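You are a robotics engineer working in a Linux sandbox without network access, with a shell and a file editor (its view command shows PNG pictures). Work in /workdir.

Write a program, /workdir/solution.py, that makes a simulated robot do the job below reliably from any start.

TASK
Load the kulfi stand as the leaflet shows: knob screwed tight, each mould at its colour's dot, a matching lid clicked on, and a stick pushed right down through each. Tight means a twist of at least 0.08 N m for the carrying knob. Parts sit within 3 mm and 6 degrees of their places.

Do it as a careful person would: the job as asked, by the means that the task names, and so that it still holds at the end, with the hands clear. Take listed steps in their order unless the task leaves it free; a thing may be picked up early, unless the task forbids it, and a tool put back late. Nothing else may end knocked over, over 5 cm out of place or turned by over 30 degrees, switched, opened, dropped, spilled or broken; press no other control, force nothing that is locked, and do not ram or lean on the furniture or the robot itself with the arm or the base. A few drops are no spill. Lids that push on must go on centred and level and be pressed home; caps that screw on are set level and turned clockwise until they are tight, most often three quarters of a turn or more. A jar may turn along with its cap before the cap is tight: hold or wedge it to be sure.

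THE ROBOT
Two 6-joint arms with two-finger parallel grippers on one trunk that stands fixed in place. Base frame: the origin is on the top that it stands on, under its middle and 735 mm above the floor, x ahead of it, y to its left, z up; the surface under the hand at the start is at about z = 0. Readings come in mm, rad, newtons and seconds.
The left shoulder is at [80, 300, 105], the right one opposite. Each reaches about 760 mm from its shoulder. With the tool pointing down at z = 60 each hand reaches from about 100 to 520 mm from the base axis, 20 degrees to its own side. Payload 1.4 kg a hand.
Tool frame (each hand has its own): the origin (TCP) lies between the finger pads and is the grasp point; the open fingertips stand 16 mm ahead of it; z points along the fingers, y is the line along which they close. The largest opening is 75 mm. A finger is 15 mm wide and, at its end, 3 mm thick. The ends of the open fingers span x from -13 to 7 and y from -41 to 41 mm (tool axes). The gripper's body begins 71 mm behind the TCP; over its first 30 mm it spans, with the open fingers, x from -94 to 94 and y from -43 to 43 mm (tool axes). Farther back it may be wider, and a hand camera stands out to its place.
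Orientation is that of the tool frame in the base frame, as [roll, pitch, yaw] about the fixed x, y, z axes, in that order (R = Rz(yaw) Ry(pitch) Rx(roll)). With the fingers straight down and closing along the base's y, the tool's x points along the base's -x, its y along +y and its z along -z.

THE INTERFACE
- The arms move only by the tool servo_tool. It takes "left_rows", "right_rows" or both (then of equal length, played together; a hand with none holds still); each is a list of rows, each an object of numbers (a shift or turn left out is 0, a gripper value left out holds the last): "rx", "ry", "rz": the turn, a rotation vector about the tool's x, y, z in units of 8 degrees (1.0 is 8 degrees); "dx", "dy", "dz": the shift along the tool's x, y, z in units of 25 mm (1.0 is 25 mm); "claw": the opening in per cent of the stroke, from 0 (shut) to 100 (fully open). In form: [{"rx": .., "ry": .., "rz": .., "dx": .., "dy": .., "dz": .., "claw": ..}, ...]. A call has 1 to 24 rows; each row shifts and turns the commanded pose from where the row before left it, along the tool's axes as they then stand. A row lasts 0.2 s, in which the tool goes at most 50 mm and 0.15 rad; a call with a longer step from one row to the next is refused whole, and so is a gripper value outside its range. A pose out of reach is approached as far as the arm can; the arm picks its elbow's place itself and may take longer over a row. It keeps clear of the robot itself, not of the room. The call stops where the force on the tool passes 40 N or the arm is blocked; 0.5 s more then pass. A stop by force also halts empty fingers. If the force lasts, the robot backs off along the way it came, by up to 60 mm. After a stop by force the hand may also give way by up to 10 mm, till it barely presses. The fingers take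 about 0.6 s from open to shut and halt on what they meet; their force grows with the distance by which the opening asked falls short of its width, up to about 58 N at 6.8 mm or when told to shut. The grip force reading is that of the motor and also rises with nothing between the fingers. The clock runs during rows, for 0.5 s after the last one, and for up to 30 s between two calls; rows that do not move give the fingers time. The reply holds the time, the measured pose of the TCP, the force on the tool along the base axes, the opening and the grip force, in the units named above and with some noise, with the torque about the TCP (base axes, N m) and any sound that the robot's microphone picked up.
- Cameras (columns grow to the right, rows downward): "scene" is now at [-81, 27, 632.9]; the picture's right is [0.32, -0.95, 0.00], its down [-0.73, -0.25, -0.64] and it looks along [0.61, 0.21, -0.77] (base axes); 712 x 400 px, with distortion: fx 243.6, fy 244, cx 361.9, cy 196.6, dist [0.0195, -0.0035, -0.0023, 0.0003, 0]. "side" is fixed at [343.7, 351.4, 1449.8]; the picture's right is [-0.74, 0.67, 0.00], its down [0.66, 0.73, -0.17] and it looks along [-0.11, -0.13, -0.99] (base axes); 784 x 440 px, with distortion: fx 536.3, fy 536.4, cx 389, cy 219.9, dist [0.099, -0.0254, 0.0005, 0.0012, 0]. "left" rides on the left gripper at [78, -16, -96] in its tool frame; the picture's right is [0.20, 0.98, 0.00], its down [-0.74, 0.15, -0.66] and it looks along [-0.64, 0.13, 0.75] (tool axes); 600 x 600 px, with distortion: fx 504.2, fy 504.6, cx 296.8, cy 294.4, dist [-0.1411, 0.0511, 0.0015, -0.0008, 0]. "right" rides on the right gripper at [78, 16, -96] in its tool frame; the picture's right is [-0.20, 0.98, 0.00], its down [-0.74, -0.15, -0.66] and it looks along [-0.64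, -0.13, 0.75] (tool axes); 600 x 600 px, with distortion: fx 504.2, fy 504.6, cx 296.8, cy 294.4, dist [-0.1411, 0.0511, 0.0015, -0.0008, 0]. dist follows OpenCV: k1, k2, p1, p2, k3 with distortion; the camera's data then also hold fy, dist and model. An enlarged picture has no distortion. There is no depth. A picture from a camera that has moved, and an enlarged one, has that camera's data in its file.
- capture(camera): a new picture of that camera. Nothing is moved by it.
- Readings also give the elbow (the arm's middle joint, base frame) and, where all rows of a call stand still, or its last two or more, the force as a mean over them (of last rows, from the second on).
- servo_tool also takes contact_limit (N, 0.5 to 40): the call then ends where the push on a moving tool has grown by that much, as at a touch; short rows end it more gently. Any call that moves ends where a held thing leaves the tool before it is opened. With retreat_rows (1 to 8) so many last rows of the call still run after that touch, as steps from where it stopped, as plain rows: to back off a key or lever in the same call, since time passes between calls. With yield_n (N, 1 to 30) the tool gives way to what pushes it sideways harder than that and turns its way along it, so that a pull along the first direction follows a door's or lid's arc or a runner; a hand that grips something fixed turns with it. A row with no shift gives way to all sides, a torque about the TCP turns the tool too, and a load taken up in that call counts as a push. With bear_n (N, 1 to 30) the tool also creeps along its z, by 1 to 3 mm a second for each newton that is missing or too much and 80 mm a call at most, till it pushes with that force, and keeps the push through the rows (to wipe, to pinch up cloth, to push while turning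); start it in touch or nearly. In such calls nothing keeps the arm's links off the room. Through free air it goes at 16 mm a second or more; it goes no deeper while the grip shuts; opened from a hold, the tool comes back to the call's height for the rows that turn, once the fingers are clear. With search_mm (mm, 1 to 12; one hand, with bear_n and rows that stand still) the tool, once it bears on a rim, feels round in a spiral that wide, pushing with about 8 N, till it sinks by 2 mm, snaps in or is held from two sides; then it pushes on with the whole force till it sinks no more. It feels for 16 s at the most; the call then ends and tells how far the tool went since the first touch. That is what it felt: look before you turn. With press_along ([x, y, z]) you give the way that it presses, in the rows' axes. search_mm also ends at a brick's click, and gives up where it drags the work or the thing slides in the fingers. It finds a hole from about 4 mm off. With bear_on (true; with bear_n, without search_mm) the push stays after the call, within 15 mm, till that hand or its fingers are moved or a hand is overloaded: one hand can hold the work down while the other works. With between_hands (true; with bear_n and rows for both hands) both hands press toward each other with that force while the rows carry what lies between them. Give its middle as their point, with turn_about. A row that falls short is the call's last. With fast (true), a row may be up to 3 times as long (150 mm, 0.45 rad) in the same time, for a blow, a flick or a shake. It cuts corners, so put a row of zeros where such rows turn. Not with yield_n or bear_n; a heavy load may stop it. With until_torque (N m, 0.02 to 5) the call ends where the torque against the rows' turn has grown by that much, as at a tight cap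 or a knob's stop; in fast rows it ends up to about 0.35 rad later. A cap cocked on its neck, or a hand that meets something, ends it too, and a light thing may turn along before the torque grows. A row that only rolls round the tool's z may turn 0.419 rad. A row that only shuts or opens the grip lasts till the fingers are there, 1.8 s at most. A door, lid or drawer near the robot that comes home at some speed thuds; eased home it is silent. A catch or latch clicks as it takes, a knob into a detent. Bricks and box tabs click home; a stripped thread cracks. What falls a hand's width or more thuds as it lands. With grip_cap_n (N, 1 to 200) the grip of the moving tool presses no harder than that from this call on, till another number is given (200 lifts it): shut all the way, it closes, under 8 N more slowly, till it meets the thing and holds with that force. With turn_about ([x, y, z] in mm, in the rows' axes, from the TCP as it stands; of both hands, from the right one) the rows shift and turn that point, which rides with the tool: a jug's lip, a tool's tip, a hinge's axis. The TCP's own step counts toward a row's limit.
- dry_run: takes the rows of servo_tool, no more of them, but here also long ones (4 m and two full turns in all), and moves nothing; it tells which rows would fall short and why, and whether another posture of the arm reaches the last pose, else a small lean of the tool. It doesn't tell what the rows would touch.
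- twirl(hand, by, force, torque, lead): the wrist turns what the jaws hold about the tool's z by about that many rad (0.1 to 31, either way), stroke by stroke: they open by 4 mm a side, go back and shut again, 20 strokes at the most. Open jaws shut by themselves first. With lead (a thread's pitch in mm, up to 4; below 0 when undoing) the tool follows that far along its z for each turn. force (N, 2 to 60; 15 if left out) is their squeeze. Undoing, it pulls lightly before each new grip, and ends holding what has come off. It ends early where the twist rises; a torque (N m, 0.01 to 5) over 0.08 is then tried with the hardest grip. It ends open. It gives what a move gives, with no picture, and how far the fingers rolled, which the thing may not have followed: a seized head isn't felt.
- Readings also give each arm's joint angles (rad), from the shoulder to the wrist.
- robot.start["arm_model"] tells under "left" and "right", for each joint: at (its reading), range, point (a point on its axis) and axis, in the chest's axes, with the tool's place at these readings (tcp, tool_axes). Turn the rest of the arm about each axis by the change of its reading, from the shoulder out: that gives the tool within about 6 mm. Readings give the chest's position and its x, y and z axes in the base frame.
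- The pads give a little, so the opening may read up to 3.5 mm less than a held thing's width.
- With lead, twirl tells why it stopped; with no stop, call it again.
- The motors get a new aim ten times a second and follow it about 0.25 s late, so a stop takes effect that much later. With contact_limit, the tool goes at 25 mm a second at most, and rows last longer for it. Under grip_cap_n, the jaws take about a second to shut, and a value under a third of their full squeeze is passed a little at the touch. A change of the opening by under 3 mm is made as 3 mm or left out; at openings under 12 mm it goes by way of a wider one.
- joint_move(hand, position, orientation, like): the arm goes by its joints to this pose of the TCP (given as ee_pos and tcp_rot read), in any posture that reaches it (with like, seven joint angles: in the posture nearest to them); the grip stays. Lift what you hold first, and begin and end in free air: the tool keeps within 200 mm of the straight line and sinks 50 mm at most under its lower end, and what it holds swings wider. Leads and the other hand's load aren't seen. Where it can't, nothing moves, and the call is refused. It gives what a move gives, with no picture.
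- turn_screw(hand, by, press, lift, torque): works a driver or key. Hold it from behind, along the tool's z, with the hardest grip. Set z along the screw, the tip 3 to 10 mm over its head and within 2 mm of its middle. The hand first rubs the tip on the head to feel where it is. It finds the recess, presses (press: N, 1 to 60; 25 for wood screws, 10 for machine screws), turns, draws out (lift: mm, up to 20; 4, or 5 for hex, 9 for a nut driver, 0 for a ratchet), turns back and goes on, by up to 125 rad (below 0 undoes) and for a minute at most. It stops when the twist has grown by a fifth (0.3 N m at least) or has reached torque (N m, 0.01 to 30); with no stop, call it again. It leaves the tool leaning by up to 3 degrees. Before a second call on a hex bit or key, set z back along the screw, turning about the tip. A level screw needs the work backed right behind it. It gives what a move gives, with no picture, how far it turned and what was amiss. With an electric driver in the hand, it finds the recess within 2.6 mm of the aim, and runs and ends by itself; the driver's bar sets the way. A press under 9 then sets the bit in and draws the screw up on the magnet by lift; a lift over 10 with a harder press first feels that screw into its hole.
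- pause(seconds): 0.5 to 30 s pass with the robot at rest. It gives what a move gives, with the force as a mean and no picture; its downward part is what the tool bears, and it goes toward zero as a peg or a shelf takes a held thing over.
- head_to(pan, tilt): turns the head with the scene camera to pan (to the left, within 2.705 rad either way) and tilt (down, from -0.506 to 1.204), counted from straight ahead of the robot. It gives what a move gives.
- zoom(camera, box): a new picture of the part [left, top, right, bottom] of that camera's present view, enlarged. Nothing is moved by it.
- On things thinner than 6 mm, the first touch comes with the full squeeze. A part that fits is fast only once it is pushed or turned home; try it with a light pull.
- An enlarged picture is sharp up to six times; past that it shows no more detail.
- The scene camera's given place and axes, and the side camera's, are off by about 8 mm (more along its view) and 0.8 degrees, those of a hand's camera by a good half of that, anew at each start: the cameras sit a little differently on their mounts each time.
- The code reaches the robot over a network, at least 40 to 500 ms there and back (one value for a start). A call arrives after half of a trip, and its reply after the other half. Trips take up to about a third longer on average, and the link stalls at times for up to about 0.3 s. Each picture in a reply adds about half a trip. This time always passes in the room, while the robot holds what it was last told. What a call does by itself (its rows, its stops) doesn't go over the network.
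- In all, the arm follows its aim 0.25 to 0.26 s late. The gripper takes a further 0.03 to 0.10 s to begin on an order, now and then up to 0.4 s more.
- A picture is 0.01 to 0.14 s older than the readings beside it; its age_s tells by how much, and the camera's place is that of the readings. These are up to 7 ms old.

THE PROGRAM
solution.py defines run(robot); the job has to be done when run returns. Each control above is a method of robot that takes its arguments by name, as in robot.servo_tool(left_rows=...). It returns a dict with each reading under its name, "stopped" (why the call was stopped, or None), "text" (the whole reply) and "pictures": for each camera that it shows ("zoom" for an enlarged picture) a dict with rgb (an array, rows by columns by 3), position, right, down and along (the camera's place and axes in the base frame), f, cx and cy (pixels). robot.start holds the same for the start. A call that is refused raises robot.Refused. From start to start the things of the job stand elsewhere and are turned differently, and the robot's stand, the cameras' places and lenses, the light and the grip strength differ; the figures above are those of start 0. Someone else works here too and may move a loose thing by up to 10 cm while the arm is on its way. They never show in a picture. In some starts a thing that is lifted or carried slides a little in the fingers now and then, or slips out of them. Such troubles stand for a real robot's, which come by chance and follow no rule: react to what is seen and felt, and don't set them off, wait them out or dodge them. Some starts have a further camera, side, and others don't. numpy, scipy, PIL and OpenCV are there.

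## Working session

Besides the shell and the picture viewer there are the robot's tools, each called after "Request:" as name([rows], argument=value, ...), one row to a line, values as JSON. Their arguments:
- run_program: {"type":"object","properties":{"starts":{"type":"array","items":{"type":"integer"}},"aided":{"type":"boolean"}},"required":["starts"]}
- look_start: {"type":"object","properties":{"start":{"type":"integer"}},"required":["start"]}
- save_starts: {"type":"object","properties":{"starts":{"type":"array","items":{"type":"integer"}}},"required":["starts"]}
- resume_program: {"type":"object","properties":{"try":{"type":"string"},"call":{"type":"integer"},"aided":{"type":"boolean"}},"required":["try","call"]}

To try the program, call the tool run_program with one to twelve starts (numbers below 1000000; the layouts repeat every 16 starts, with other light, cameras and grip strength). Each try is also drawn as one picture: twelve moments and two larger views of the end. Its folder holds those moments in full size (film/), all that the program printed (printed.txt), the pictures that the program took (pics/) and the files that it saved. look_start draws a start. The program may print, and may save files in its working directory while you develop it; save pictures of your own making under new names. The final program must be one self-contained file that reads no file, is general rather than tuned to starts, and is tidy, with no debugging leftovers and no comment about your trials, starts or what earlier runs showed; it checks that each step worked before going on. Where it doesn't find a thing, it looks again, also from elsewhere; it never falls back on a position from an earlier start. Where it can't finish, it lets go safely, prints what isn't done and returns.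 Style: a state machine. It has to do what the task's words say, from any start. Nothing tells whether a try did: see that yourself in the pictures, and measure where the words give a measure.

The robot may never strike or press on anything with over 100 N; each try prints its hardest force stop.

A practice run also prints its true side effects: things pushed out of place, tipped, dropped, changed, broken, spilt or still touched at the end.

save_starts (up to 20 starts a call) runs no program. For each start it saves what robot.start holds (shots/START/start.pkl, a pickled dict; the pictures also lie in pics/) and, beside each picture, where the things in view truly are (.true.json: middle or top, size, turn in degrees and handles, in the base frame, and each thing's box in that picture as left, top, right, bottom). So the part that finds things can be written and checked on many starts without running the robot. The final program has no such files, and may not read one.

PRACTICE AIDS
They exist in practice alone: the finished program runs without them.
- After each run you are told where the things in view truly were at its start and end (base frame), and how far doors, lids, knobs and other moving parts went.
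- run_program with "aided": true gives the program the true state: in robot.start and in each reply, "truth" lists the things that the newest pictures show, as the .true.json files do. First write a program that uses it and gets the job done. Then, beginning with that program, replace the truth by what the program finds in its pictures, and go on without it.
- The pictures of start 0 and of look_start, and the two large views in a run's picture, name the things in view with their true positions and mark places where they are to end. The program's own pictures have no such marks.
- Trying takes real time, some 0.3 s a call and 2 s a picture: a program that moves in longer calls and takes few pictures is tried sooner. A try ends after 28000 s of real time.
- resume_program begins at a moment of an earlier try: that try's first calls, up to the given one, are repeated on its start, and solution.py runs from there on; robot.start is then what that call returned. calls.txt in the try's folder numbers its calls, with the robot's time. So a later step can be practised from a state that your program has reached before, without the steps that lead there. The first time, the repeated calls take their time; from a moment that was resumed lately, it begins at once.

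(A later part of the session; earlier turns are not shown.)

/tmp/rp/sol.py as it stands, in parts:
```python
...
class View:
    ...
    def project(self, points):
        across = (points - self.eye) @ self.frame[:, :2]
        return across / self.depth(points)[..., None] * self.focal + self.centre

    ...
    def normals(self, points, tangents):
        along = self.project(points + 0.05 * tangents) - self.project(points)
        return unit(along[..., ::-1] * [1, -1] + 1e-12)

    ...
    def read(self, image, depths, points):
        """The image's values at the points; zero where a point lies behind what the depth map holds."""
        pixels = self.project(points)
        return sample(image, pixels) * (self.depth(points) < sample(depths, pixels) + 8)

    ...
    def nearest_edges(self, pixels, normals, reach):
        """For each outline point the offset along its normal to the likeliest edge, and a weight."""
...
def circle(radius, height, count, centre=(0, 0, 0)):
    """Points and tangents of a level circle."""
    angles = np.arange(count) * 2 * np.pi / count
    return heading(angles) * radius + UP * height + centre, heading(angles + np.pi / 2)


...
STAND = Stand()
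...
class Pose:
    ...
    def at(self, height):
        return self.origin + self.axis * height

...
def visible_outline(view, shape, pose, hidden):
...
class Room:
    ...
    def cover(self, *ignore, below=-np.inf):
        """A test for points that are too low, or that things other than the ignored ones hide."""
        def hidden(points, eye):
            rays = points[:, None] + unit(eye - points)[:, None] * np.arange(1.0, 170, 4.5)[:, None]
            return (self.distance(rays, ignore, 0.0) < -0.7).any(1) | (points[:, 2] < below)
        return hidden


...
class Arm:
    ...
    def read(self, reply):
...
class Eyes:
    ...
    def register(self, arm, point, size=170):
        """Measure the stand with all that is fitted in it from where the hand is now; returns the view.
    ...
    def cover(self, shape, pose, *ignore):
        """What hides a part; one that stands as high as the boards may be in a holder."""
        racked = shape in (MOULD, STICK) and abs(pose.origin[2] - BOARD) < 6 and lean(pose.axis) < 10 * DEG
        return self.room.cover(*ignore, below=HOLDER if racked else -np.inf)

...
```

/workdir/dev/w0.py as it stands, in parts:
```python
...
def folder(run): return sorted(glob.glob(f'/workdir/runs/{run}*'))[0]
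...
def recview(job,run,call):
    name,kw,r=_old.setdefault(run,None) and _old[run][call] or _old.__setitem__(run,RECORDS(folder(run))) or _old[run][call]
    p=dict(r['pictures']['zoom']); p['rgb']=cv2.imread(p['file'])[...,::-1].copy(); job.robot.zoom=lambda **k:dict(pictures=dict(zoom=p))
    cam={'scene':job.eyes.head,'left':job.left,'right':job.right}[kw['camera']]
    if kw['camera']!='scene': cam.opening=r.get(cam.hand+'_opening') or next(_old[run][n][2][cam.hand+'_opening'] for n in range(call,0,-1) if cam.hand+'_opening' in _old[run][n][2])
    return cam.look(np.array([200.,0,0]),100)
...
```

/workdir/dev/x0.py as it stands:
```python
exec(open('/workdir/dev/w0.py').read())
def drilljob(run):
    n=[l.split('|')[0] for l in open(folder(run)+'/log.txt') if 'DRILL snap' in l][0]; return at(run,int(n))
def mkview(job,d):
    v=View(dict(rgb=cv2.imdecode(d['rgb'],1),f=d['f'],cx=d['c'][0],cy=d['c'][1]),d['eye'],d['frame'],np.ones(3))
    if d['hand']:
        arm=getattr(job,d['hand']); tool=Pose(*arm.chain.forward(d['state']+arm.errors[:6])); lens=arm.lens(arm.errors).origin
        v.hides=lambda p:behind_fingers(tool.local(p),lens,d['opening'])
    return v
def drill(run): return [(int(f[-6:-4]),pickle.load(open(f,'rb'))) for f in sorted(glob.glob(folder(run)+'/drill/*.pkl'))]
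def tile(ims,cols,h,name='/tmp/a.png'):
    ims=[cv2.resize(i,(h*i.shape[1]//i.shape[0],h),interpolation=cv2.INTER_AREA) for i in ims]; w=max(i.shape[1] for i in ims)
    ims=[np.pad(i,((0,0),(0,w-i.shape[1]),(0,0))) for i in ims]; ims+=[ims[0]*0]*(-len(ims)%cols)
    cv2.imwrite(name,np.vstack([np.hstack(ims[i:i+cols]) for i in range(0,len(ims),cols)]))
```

```bash
cd /workdir; cat > dev/y4.py <<'EOF'
# overlay of the register's lines, coloured by whether an edge bears them out
exec(open('/workdir/dev/x0.py').read())
def snap_before(run,n): return max(int(os.path.basename(f)[:-4]) for f in glob.glob(folder(run)+'/snaps/*.pkl') if int(os.path.basename(f)[:-4])<n)
ims=[]
for run,n in [a.split(':') for a in sys.argv[1:]]:
    n=int(n); job=at(run,snap_before(run,n)); room=job.room
    v=recview(job,run,n); job.right.look=lambda *a:v
    try: job.eyes.register(job.right,room.stand.origin)
    except Trouble as t: print(t)
    im=v.rgb[...,::-1].copy(); out=[]
    for name,sh,po,ig in [('stand',STAND,room.stand,STAND)]+[(str(p),p.shape,p.pose,p) for p in room.parts if p.done]:
        P,T=visible_outline(v,sh,po,room.cover(ig))
        if not len(P): continue
        off,w=v.nearest_edges(v.project(P),v.normals(P,T),np.full(len(P),1.2)); ok=w*(np.abs(off)<1)
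        out.append(f'{name} {len(P)} {ok.mean():.2f}')
        for u,o in zip(v.project(P),ok): cv2.circle(im,(int(u[0]*16),int(u[1]*16)),20,(255,0,0) if o>0.5 else (0,0,255),-1,cv2.LINE_AA,4)
    print(run,n,'; '.join(out)); ims.append(im)
tile(ims,2,760)
EOF
python3 dev/y4.py 026_start33:1022 026_start33:1155 026_start40:1080 026_start33:1036
```

```text
the stand is not as it was
026_start33 1022 stand 206 0.29; orange lid 37 0.24; orange lid 145 0.54; pink lid 81 0.19; green mould 27 0.38; knob 145 0.18; pink mould 25 0.47; stick 56 0.03; stick 51 0.57; orange mould 22 0.64; green lid 190 0.21
the stand is not as it was
026_start33 1155 stand 216 0.64; orange lid 92 0.22; green lid 176 0.23; orange lid 57 0.21; pink lid 185 0.17; pink lid 161 0.12; green mould 15 0.52; pink mould 4 0.25; green mould 18 0.23; knob 155 0.26; pink mould 21 0.48; stick 56 0.09; stick 58 0.16; stick 49 0.02; stick 49 0.32; stick 56 0.21; stick 60 0.73; orange mould 24 0.52; green lid 188 0.12
the stand is not as it was
026_start40 1080 stand 210 0.07; green lid 169 0.15; green lid 6 0.33; pink lid 86 0.07; green mould 11 0.04; pink mould 25 0.48; orange mould 30 0.35; knob 149 0.08; stick 58 0.16; stick 54 0.08; orange lid 187 0.16
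the stand is not as it was
026_start33 1036 stand 241 0.19; orange lid 162 0.09; green lid 68 0.35; orange lid 172 0.12; pink lid 151 0.13; pink lid 140 0.30; green mould 28 0.05; green mould 10 0.20; knob 150 0.17; pink mould 49 0.12; stick 56 0.03; stick 56 0.70; stick 33 0.26; orange mould 50 0.00; green lid 190 0.19
```

View /tmp/a.png

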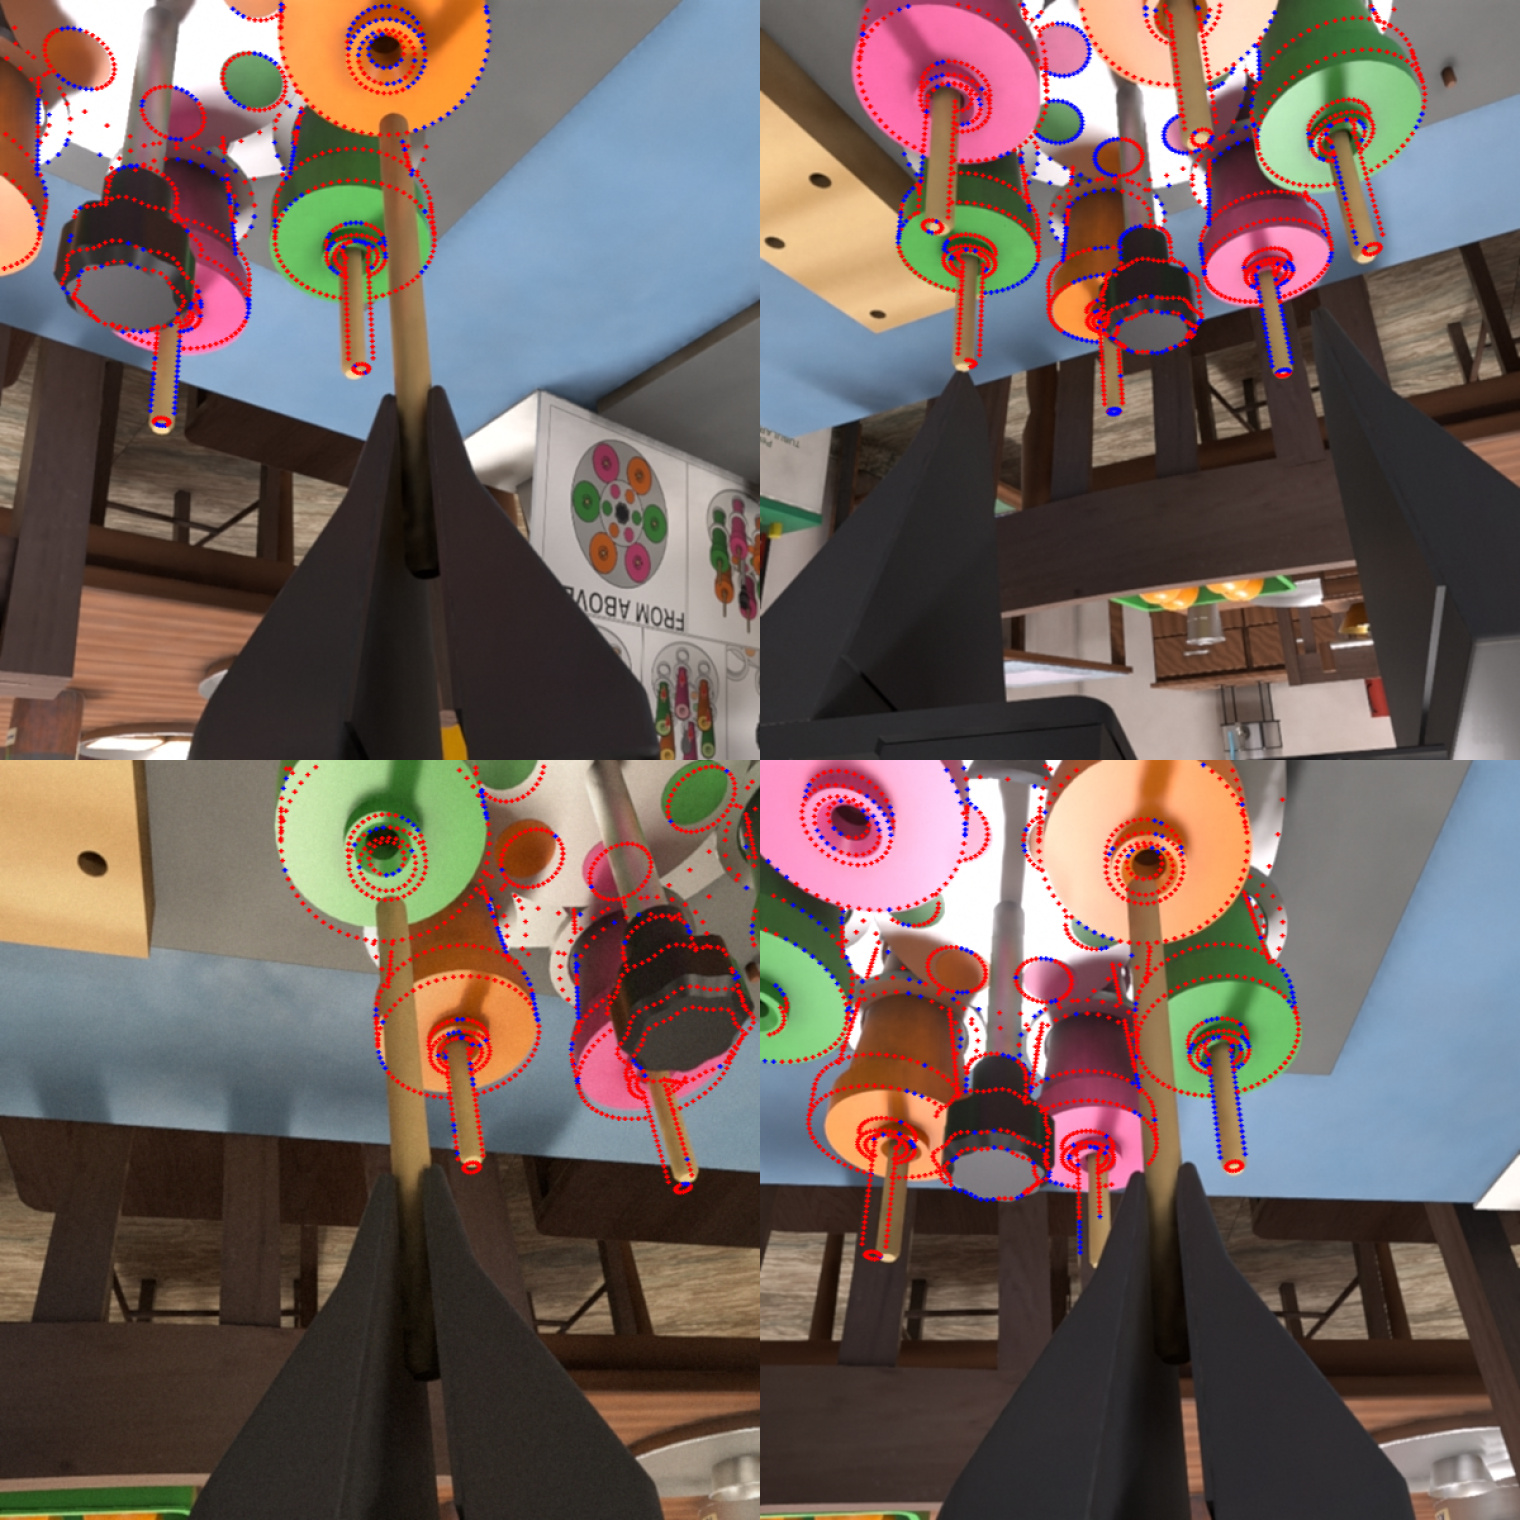

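```bash
cd /workdir && wc -l src/*.py && ls runs | tail -20
```

```text
    88 src/a_head.py
    69 src/b_kin.py
   437 src/c_vis.py
   139 src/d_room.py
   348 src/e_arm.py
    91 src/f_cal.py
   375 src/g_look.py
   327 src/h_hand.py
   400 src/z_job.py
  2274 total
018_start9
019_start9
020_start9
021_start2
021_start4
022_start11
022_start6
023_start6
024_start22
024_start25
025_start22
025_start25
026_start32
026_start33
026_start35
026_start37
026_start38
026_start40
026_start41
026_start42
```

```bash
cd /workdir && cat src/a_head.py src/z_job.py
```

```text
"""Load the kulfi stand: knob, moulds, lids and sticks, in the leaflet's order.

Both arms are first calibrated against the stand with their hand cameras. The left hand
brings moulds and lids to a free spot of the table, and the right hand fits them.
Every part is measured by fitting its outline to a picture: before it is taken, while it
is held, and after it is let go. Lengths are in mm and angles in rad, in the base frame.
"""
from dataclasses import dataclass, replace
from itertools import product

import cv2
import numpy as np
from scipy.optimize import least_squares
from scipy.spatial.transform import Rotation

UP = np.array([0.0, 0.0, 1.0])
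DEG = np.pi / 180
FLAVOURS = ["pink", "green", "orange"]
# Hue and its leeway in degrees, the least saturation and the least brightness.
TINTS = {"pink": (335, 34, 0.09, 0.1), "green": (108, 46, 0.08, 0.1), "orange": (29, 21, 0.22, 0.1),
         "full pink": (338, 24, 0.38, 0.25), "full green": (106, 28, 0.36, 0.15), "full orange": (25, 14, 0.62, 0.33),
         "wood": (34, 18, 0.22, 0.2), "table": (210, 30, 0.06, 0.1)}
GREY = np.array([1.02, 1.0, 0.96])      # the boards' colour, by which the cameras are balanced

BOARD = 12.0            # top of the two boards
HOLDER = 42.0           # top of the mould rack and of the stick block
DECK = 63.0             # the stand's plate with the dots and rings
POST_TOP = 141.8        # end of the stand's threaded stud
KNOB_SEAT = 130.3       # shoulder that the knob is screwed down on
MOULD_SEAT = 18.0       # foot of a mould in the stand
LID_SEAT = 80.0         # a lid's lower edge over the foot of its mould
STICK_SEAT = 25.5       # a stick's lower end over the foot of its mould
DOT_CIRCLE = 29.0
RING_CIRCLE = 66.0
POST = 6                # the knob's place, numbered after the six rings


class Trouble(Exception):
    """A step did not work; the job goes on after a fresh look."""


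# ---------------------------------------------------------------- geometry

def unit(v):
    return v / np.linalg.norm(v, axis=-1, keepdims=True)


def turn(vector):
    return Rotation.from_rotvec(np.reshape(vector, (-1, 3))).as_matrix().reshape(np.shape(vector) + (3,))


def heading(angle):
    """Level unit vectors at these azimuths."""
    return np.stack([np.cos(angle), np.sin(angle), np.zeros_like(angle)], -1)


def lean(axis):
    """The angle between an axis and the vertical."""
    return float(np.arccos(np.clip(axis[2], -1, 1)))


def swing(a, b):
    """The shortest rotation that takes direction a to direction b."""
    normal = np.cross(a, b)
    size = np.linalg.norm(normal)
    if size < 1e-9:
        return np.eye(3) if a @ b > 0 else np.diag([1.0, -1.0, -1.0])
    return turn(normal / size * np.arctan2(size, a @ b))


def tool_frame(azimuth, tilt):
    """Tool axes with a level closing line and fingers that lean by tilt toward the azimuth."""
    azimuth, tilt = np.broadcast_arrays(np.asarray(azimuth, float), np.asarray(tilt, float))
    ahead, sin, cos = heading(azimuth), np.sin(tilt)[..., None], np.cos(tilt)[..., None]
    x, z = -ahead * cos - UP * sin, ahead * sin - UP * cos
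    return np.stack([x, np.cross(z, x), z], -1)


def angle_between(a, b):
    """The angle of the rotation between two sets of axes."""
    return np.arccos(np.clip(((a * b).sum((-2, -1)) - 1) / 2, -1, 1))


def gap(a, b):
    """The level distance between two points."""
    return float(np.hypot(a[0] - b[0], a[1] - b[1]))


# ---------------------------------------------------------------- the job

# For each part: how high over its seat it begins to go in, and how much higher it is first brought.
ENTRIES = {KNOB: (POST_TOP - KNOB_SEAT, 6), MOULD: (DECK - MOULD_SEAT, 8),
           LID: (MOULD.height - LID_SEAT, 34), STICK: (LID_SEAT + LID.height - STICK_SEAT, 10)}


class Job:
    """The state machine. Each state is a method that returns the next state, or None at the end."""

    PATIENCE = 16       # troubles after which the job is given up

    def __init__(self, robot):
        self.robot, self.room = robot, Room()
        self.left, self.right = self.arms = [Arm(robot, hand, self.room) for hand in ("left", "right")]
        self.left.other, self.right.other = self.right, self.left
        self.eyes = Eyes(robot, self.room, self.arms)
        self.hands = Hands(self.room, self.eyes)
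        self.album, self.hints = [], []
        self.part = self.ring = None        # what is being fitted, and where
        self.calibrated, self.checks, self.troubles = False, 0, 0

    def run(self):
        state = self.survey
        state = RESTORE(self, DEV['snap'])  #dev
        while state:
            SNAP(self, state.__name__)  #dev
            LOG('STATE', state.__name__)  #dev
            if state.__name__ in STOP.split(): return  #dev
            try:
                state = state()
            except Exception as trouble:
                if not isinstance(trouble, Trouble): LOG('ERROR', traceback.format_exc())  #dev
                print(f"{state.__name__}: {trouble}")
                LOG('TROUBLE', trouble)  #dev
                self.troubles += 1
                if self.part:
                    self.part.setbacks += 1
                if self.troubles < self.PATIENCE and state != self.finish:
                    state = self.recover if self.calibrated else self.survey
                else:
                    state = self.finish if self.troubles < self.PATIENCE + 3 else self.report

    # Helpers

    def park(self, arm):
        """Hold the hand high over its own side, out of the other arm's way."""
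        side = np.sign(arm.chain.base[1])
        place = arm.chain.base + heading(side * 35 * DEG) * 210 + UP * 205
        if np.linalg.norm(arm.pose[0] - place) > 20:
            arm.travel(arm.postures(place, tool_frame(side * 35 * DEG, 20 * DEG))[0])

    def free_spot(self):
        """A bare spot of the table that both hands reach."""
        places = grid_around(np.array([220.0, 20, 0]), 130, 10)
        reach = np.max([np.linalg.norm(places - arm.chain.base, axis=1) for arm in self.arms], 0)
        held = [arm.load for arm in self.arms]
        free = np.minimum(self.room.elbow_room(places), self.room.distance(places + 10 * UP, held, 80.0) - 15)
        return places[np.argmax(4 * np.minimum(free, 55) - np.maximum(reach, 340) - 0.2 * np.abs(places[:, 0] - 210))]

    def put_aside(self, arm):
        self.park(arm.other)
        self.hands.set_down(arm, self.free_spot())

    def open_rings(self, shape):
        """The places that still lack a part of this shape, the farthest first."""
        rings = [POST] if shape is KNOB else sorted(
            range(6), key=lambda ring: -gap(self.room.stand.world(STAND.rings[ring]), self.right.chain.base))
        return [ring for ring in rings if not (part := self.room.in_ring(shape, ring)) or not part.done]

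    def suits(self, part, ring):
        """Whether the part is in this place, or is free to go there."""
        inside = self.room.in_ring(part.shape, ring)
        if inside or part.ring is not None or part.lost:
            return inside is part
        return part.shape.colour != "any" or part.colour == STAND.COLOURS[ring]

    def urgency(self, part):
        """A sort key that puts first what is held, has not failed, is half fitted, or lies in the way."""
        in_the_way = gap(part.pose.world(part.shape.middle), self.room.stand.origin) < 105 or lean(part.pose.axis) > 35 * DEG
        return part not in (self.left.load, self.right.load), part.setbacks // 2, part.ring is None, not in_the_way

    def taker(self, part):
        """An arm that can get at the part, with the other one out of its way."""
        near = gap(part.pose.origin, self.right.chain.base) < 430
        for arm in self.arms[::-1 if near else 1]:
            self.park(arm.other)
            if self.hands.plan_grip(arm, part, part.pose)[1]:
                return arm
        raise Trouble(f"neither hand can get at the {part}")

    def shortfall(self):
        """How far above its seat the right hand has to stop with a part that it holds awkwardly."""
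        arm = self.right
        if arm.load is None or arm.grip.cost < AWKWARD:
            return 0
        return max(GRIPS[arm.load.shape][0].height - arm.grip.height, 0) + 12

    def beneath(self):
        """The parts that the present one goes on or through."""
        below = {LID: [MOULD], STICK: [MOULD, LID]}.get(self.part.shape, [])
        return [self.room.in_ring(shape, self.ring) for shape in below]

    def take_hold(self):
        """Have the present part in the right hand, where it stands in its place."""
        if self.right.load is not self.part:
            self.hands.take(self.right, self.part, lift=False)

    # States

    def survey(self):
        """Find the stand and most parts with the scene camera."""
        eyes, head, room = self.eyes, self.eyes.head, self.room
        for arm in self.arms:
            tcp, frame = arm.pose
            if tcp[2] < 160:
                outward = unit((tcp - arm.chain.base) * [1, 1, 0])
                arm.slide(tcp + UP * 25, frame)
                arm.slide(tcp * [1, 1, 0] + UP * 185, turn(np.cross(outward, UP) * 14 * DEG) @ frame)
        for arm in self.arms:
            self.park(arm)
        self.robot.head_to(pan=0.2 * np.sin(2.0 * self.troubles), tilt=1.0)
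        head.look(np.array([280.0, 0, 0]), 900)
        for y in (-150, 0, -300, 150):
            room.stand = room.stand or eyes.stand_in(head.look(np.array([280.0, y, DECK]), 420), (280, y), 220)
        view = room.stand and head.look(room.stand.origin, 220)
        pose = view and eyes.stand_in(view, room.stand.origin, 30)
        if not pose:
            room.stand = None
            raise Trouble("the stand is not in sight")
        eyes.calibration.sightings = []
        eyes.calibration.add_stand(view, pose)
        eyes.calibration.solve()
        room.note_fixtures()
        self.album = eyes.overview()
        for shape in (LID, MOULD, KNOB):
            eyes.discover(shape, eyes.resting_leads(self.album, shape, usual=True), self.album, needed=1)
        room.note_fixtures()
        return self.calibrate

    def calibrate(self):
        """Look at the stand from several sides with each hand, and work out the arms' errors."""
        room, eyes = self.room, self.eyes
        for arm, sides in ((self.right, ((0, 15), (-55, 10), (-30, 30), (30, 32), (65, 12), (20, 5))),
                           (self.left, ((0, 12), (-30, 25), (30, 15)))):
            self.park(arm.other)
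            ahead, seen = np.arctan2(*(room.stand.origin - arm.chain.base)[1::-1]), 0
            for side, tilt in sides:
                if eyes.vantage(arm, room.stand.origin, ahead + side * DEG, tilt * DEG):
                    view = arm.look(room.stand.origin + 10 * UP, 200)
                    pose = eyes.stand_in(view, room.stand.origin, 70)
                    if pose:
                        eyes.calibration.add_stand(view, pose)
                        seen += 1
            if seen < len(sides) / 3:
                raise Trouble(f"the {arm.hand} hand does not see the stand")
        eyes.calibration.solve()
        return self.inventory

    def inventory(self):
        """Look at all parts from near by, and refine the calibration with them."""
        room, eyes = self.room, self.eyes
        seen = [(view, part, pose) for view in self.album for part in room.parts
                if eyes.in_sight(view, part) and (pose := eyes.measure(view, part, 10, eyes.resting(part, 10)))]
        for view, part, pose in seen:
            eyes.calibration.add(view, part, pose)
        near = []
        for arm, shapes, places in (
                (self.left, (LID, MOULD), ((-40, 210, 0), (-15, 270, 25), (-10, 160, -50), (15, 260, -25),
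                                           (35, 290, 20), (55, 170, 45), (10, 220, 60), (-45, 130, -60))),
                (self.right, (KNOB,), ((38, 370, -30), (38, 370, 20), (-10, 190, -45), (-10, 250, 10), (-15, 200, 50)))):
            self.park(arm.other)
            for bearing, reach, side in places:
                point = arm.chain.base + heading(bearing * DEG) * reach + UP * 50
                if eyes.vantage(arm, point, (bearing + side) * DEG):
                    eyes.calibration.add_fingers(arm)
                    near.append(arm.look(point, 400))
                    for part in eyes.review(near[-1], shapes, 25):
                        eyes.calibration.add(near[-1], part, part.pose)
                    eyes.calibration.solve()
        eyes.calibration.solve(0.7)
        for view in self.album + near:
            camera, state = view.source
            view.eye, view.frame = camera.camera(state, camera.errors)
        for view in self.album:
            room.note_table(view)
        DEV['job'], DEV['views'] = self, near + self.album  #dev
        if 'census' in STOP: return None  #dev
        self.hints = eyes.census(near + self.album)
        room.note_fixtures()
        self.calibrated = True
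        TRUTH(self)  #dev
        if DROP == 'drill': return DRILL(self)  #dev
        return self.choose if eyes.complete() else self.search

    def choose(self):
        """Go on with the first step of the leaflet that is not done."""
        self.part = None
        for shape, work in ((KNOB, self.screw), (MOULD, self.seat), (LID, self.click), (STICK, self.push)):
            rings = self.open_rings(shape)
            parts = sorted(self.room.all(shape), key=lambda part: gap(part.pose.origin, self.right.chain.base))
            options = [part for ring in rings for part in parts if self.suits(part, ring)]
            if options:
                self.part = min(options, key=self.urgency)
                self.ring = self.part.ring
                for arm in self.arms:
                    if arm.load not in (None, self.part):
                        self.put_aside(arm)
                return self.fetch if self.ring is None else work
            if rings:
                raise Trouble(f"a {shape.name} is missing")
        self.checks += 1
        return self.check if self.checks < 3 else self.finish

    def fetch(self):
        """Get the part into the right hand, held so that it can be fitted; else it is set down on the way."""
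        part = self.part
        for _ in range(6):
            arm = next((arm for arm in self.arms if arm.load is part), None)
            if arm is None:
                arm = self.taker(part)
                self.hands.take(arm, part)
            if part.shape is STICK:
                fits = abs(arm.grip.tilt) <= STEEPEST
            else:
                fits = arm.grip.cost < AWKWARD and lean(-arm.hold.axis) < 38 * DEG
            if fits and arm is self.right:
                return self.insert
            self.put_aside(arm)
        raise Trouble(f"the {part} does not stay upright")

    def insert(self):
        """Bring the held part over the first place that the hand can get at, and start it in."""
        arm, hands, part, short = self.right, self.hands, self.part, self.shortfall()
        mouth, hover = ENTRIES[part.shape]
        self.park(self.left)
        for ring in self.open_rings(part.shape):
            if self.suits(part, ring):
                self.ring, target = ring, self.room.seat(part.shape, ring).raised(short)
                cost, posture = hands.plan_bring(arm, target, mouth + hover - short, self.beneath())
                if cost < np.inf:
                    break
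        else:
            self.put_aside(arm)
            raise Trouble(f"the {part} cannot be brought to its place as it is held")
        arm.travel(posture)
        hands.inspect(arm)
        for support in self.beneath()[-1:]:
            hands.glance_fitted(arm, support)
        hands.enter(arm, self.ring, mouth, self.beneath())
        return self.choose

    def screw(self):
        """Turn the knob clockwise, stroke by stroke, until it resists on its shoulder."""
        arm, hands, room, knob = self.right, self.hands, self.room, self.part
        self.take_hold()
        axes = room.stand.frame
        for _ in range(24):
            near, follows = room.offset(knob)[1] < 1.8, angle_between(axes, room.stand.frame) > 5 * DEG
            if hands.twist(arm, 0.05 if near or follows else 0.12, 10 * follows) and room.offset(knob)[1] < 2:
                knob.home = True
                hands.let_go(arm, 20)
                return self.verify
            hands.wind_back(arm)
        raise Trouble("the knob does not get tight")

    def seat(self):
        """Stand the mould down in the middle of its ring."""
        arm, hands, seat = self.right, self.hands, self.room.seat(MOULD, self.ring)
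        if arm.load is None:
            self.take_hold()
            arm.creep(arm.pose[0] + 14 * UP, arm.pose[1])
            hands.inspect(arm, self.eyes.register(arm, self.part.pose.at(45)))
            seat = self.room.seat(MOULD, self.ring)
        arm.creep(*hands.aim(arm, seat.raised(14)))
        arm.settle(*hands.aim(arm, seat.raised(12)), within=0.8)
        hands.lower(arm, seat.raised(-3))
        self.part.home = True
        return self.verify

    def click(self):
        """Press the lid on until it snaps; one that has been pressed twice in its place is on."""
        arm, lid = self.right, self.part
        again = arm.load is None
        self.take_hold()
        for force in (25, 30):
            lid.home = arm.push(-self.room.stand.axis, force) or lid.home
            LOG('after push', lid.home, self.room.offset(lid))  #dev
            if lid.home:
                break
        lid.home = lid.home or again
        self.hands.let_go(arm, 35)
        return self.verify

    def push(self):
        """Push the stick right down; one that is held awkwardly is let go part way, to be taken afresh."""
        arm, hands, stick, short = self.right, self.hands, self.part, self.shortfall()
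        self.take_hold()
        seat = self.room.seat(STICK, self.ring)
        if self.room.offset(stick)[1] > (short or 8):
            arm.creep(*hands.aim(arm, seat.raised(short or 8)))
        if short:
            hands.let_go(arm, 45)
            stick.lose()
            return self.check
        arm.push(-seat.axis, 13)
        above = self.room.offset(stick)[1]
        LOG('after push', self.room.offset(stick))  #dev
        hands.let_go(arm, 30)
        stick.home, stick.pose = above < 3.5 + stick.setbacks, seat.raised(max(above, 0))
        return self.verify

    def verify(self):
        """Measure the part that was just let go, if need be from other sides."""
        arm, part = self.right, self.part
        top = part.pose.at(part.shape.height)
        outward = np.arctan2(*(top - self.room.stand.origin)[1::-1])
        for side in (None, 100, -100, 180):
            if side is None or self.eyes.vantage(arm, top, outward + side * DEG, height=top[2] + 60):
                if self.hands.glance_fitted(arm, part):
                    LOG('seated', str(part), part.home, self.room.offset(part))  #dev
                    part.done = part.home and self.room.sits(part, 0.5 * part.setbacks)
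                    if part.done:
                        return self.choose
        raise Trouble(f"the {part} is not home")

    def check(self):
        """Look the stand over from three sides, and see what is in it and what has come out of place."""
        arm, eyes, room = self.right, self.eyes, self.room
        self.park(self.left)
        ahead = np.arctan2(*(room.stand.origin - arm.chain.base)[1::-1])
        views = [eyes.register(arm, room.stand.origin + 50 * UP, 230) for side in (-50, 0, 50)
                 if eyes.vantage(arm, room.stand.origin + 50 * UP, ahead + side * DEG, 25 * DEG, 215.0)]
        eyes.audit(views)
        if not any(self.open_rings(shape) for shape in COUNTS):
            return self.finish
        return self.choose if eyes.complete() else self.search

    def recover(self):
        """Get the hands clear, and make sure of what they hold and of the stand."""
        for arm in self.arms:
            self.hands.get_clear(arm)
        for arm in self.arms:
            try:
                if arm.load:
                    self.hands.inspect(arm)
            except Trouble:
                self.park(arm.other)
                self.hands.abandon(arm, self.free_spot())
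        for arm in self.arms:
            self.park(arm)
        self.eyes.relocate()
        return self.check

    def search(self):
        """Look for missing parts with the head, and then from near by, at the likeliest places first."""
        eyes, room = self.eyes, self.room
        for arm in self.arms:
            self.park(arm)
        overview = eyes.overview()
        last = [part.pose.world(part.shape.middle) * [1, 1, 0] + 25 * UP for part in room.parts if part.lost]
        tour = [np.array([x, y, 25.0]) for x in (160, 320) for y in range(-450, 481, 155)]
        tour.sort(key=lambda place: min((gap(place, other) for other in last), default=-place[1]))
        places, visited = self.hints[:3] + eyes.census(overview)[:3] + last + tour, []
        self.hints = []
        while places and not eyes.complete():
            place = places.pop(0)
            if all(gap(place, other) > 30 for other in visited):
                visited.append(place)
                arm = self.right if place[1] < 60 else self.left
                self.park(arm.other)
                ahead = np.arctan2(*(place - arm.chain.base)[1::-1])
                views = [arm.look(place, 300) for side in (-45, 0, 45) if eyes.vantage(arm, place, ahead + side * DEG)]
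                places[:0] = eyes.census(views, overview, place)[:1] if views else []
        if not any(part.done for part in room.parts):
            room.note_fixtures()
        TRUTH(self)  #dev
        if not eyes.complete() and self.part is None and self.troubles > 1:
            return self.finish
        return self.choose

    def finish(self):
        """Put down what is held, and draw the hands clear."""
        for arm in self.arms:
            self.hands.get_clear(arm)
            if arm.load:
                self.hands.abandon(arm, self.free_spot())
            self.park(arm)
        return self.report

    def report(self):
        """Tell what is not done."""
        left = {shape.name: count - sum(part.done for part in self.room.all(shape)) for shape, count in COUNTS.items()}
        undone = ", ".join(f"{count} x {name}" for name, count in left.items() if count)
        print(f"Not done: {undone}." if undone else "The kulfi stand is loaded.")
        return None


def run(robot):
    Job(robot).run()
```

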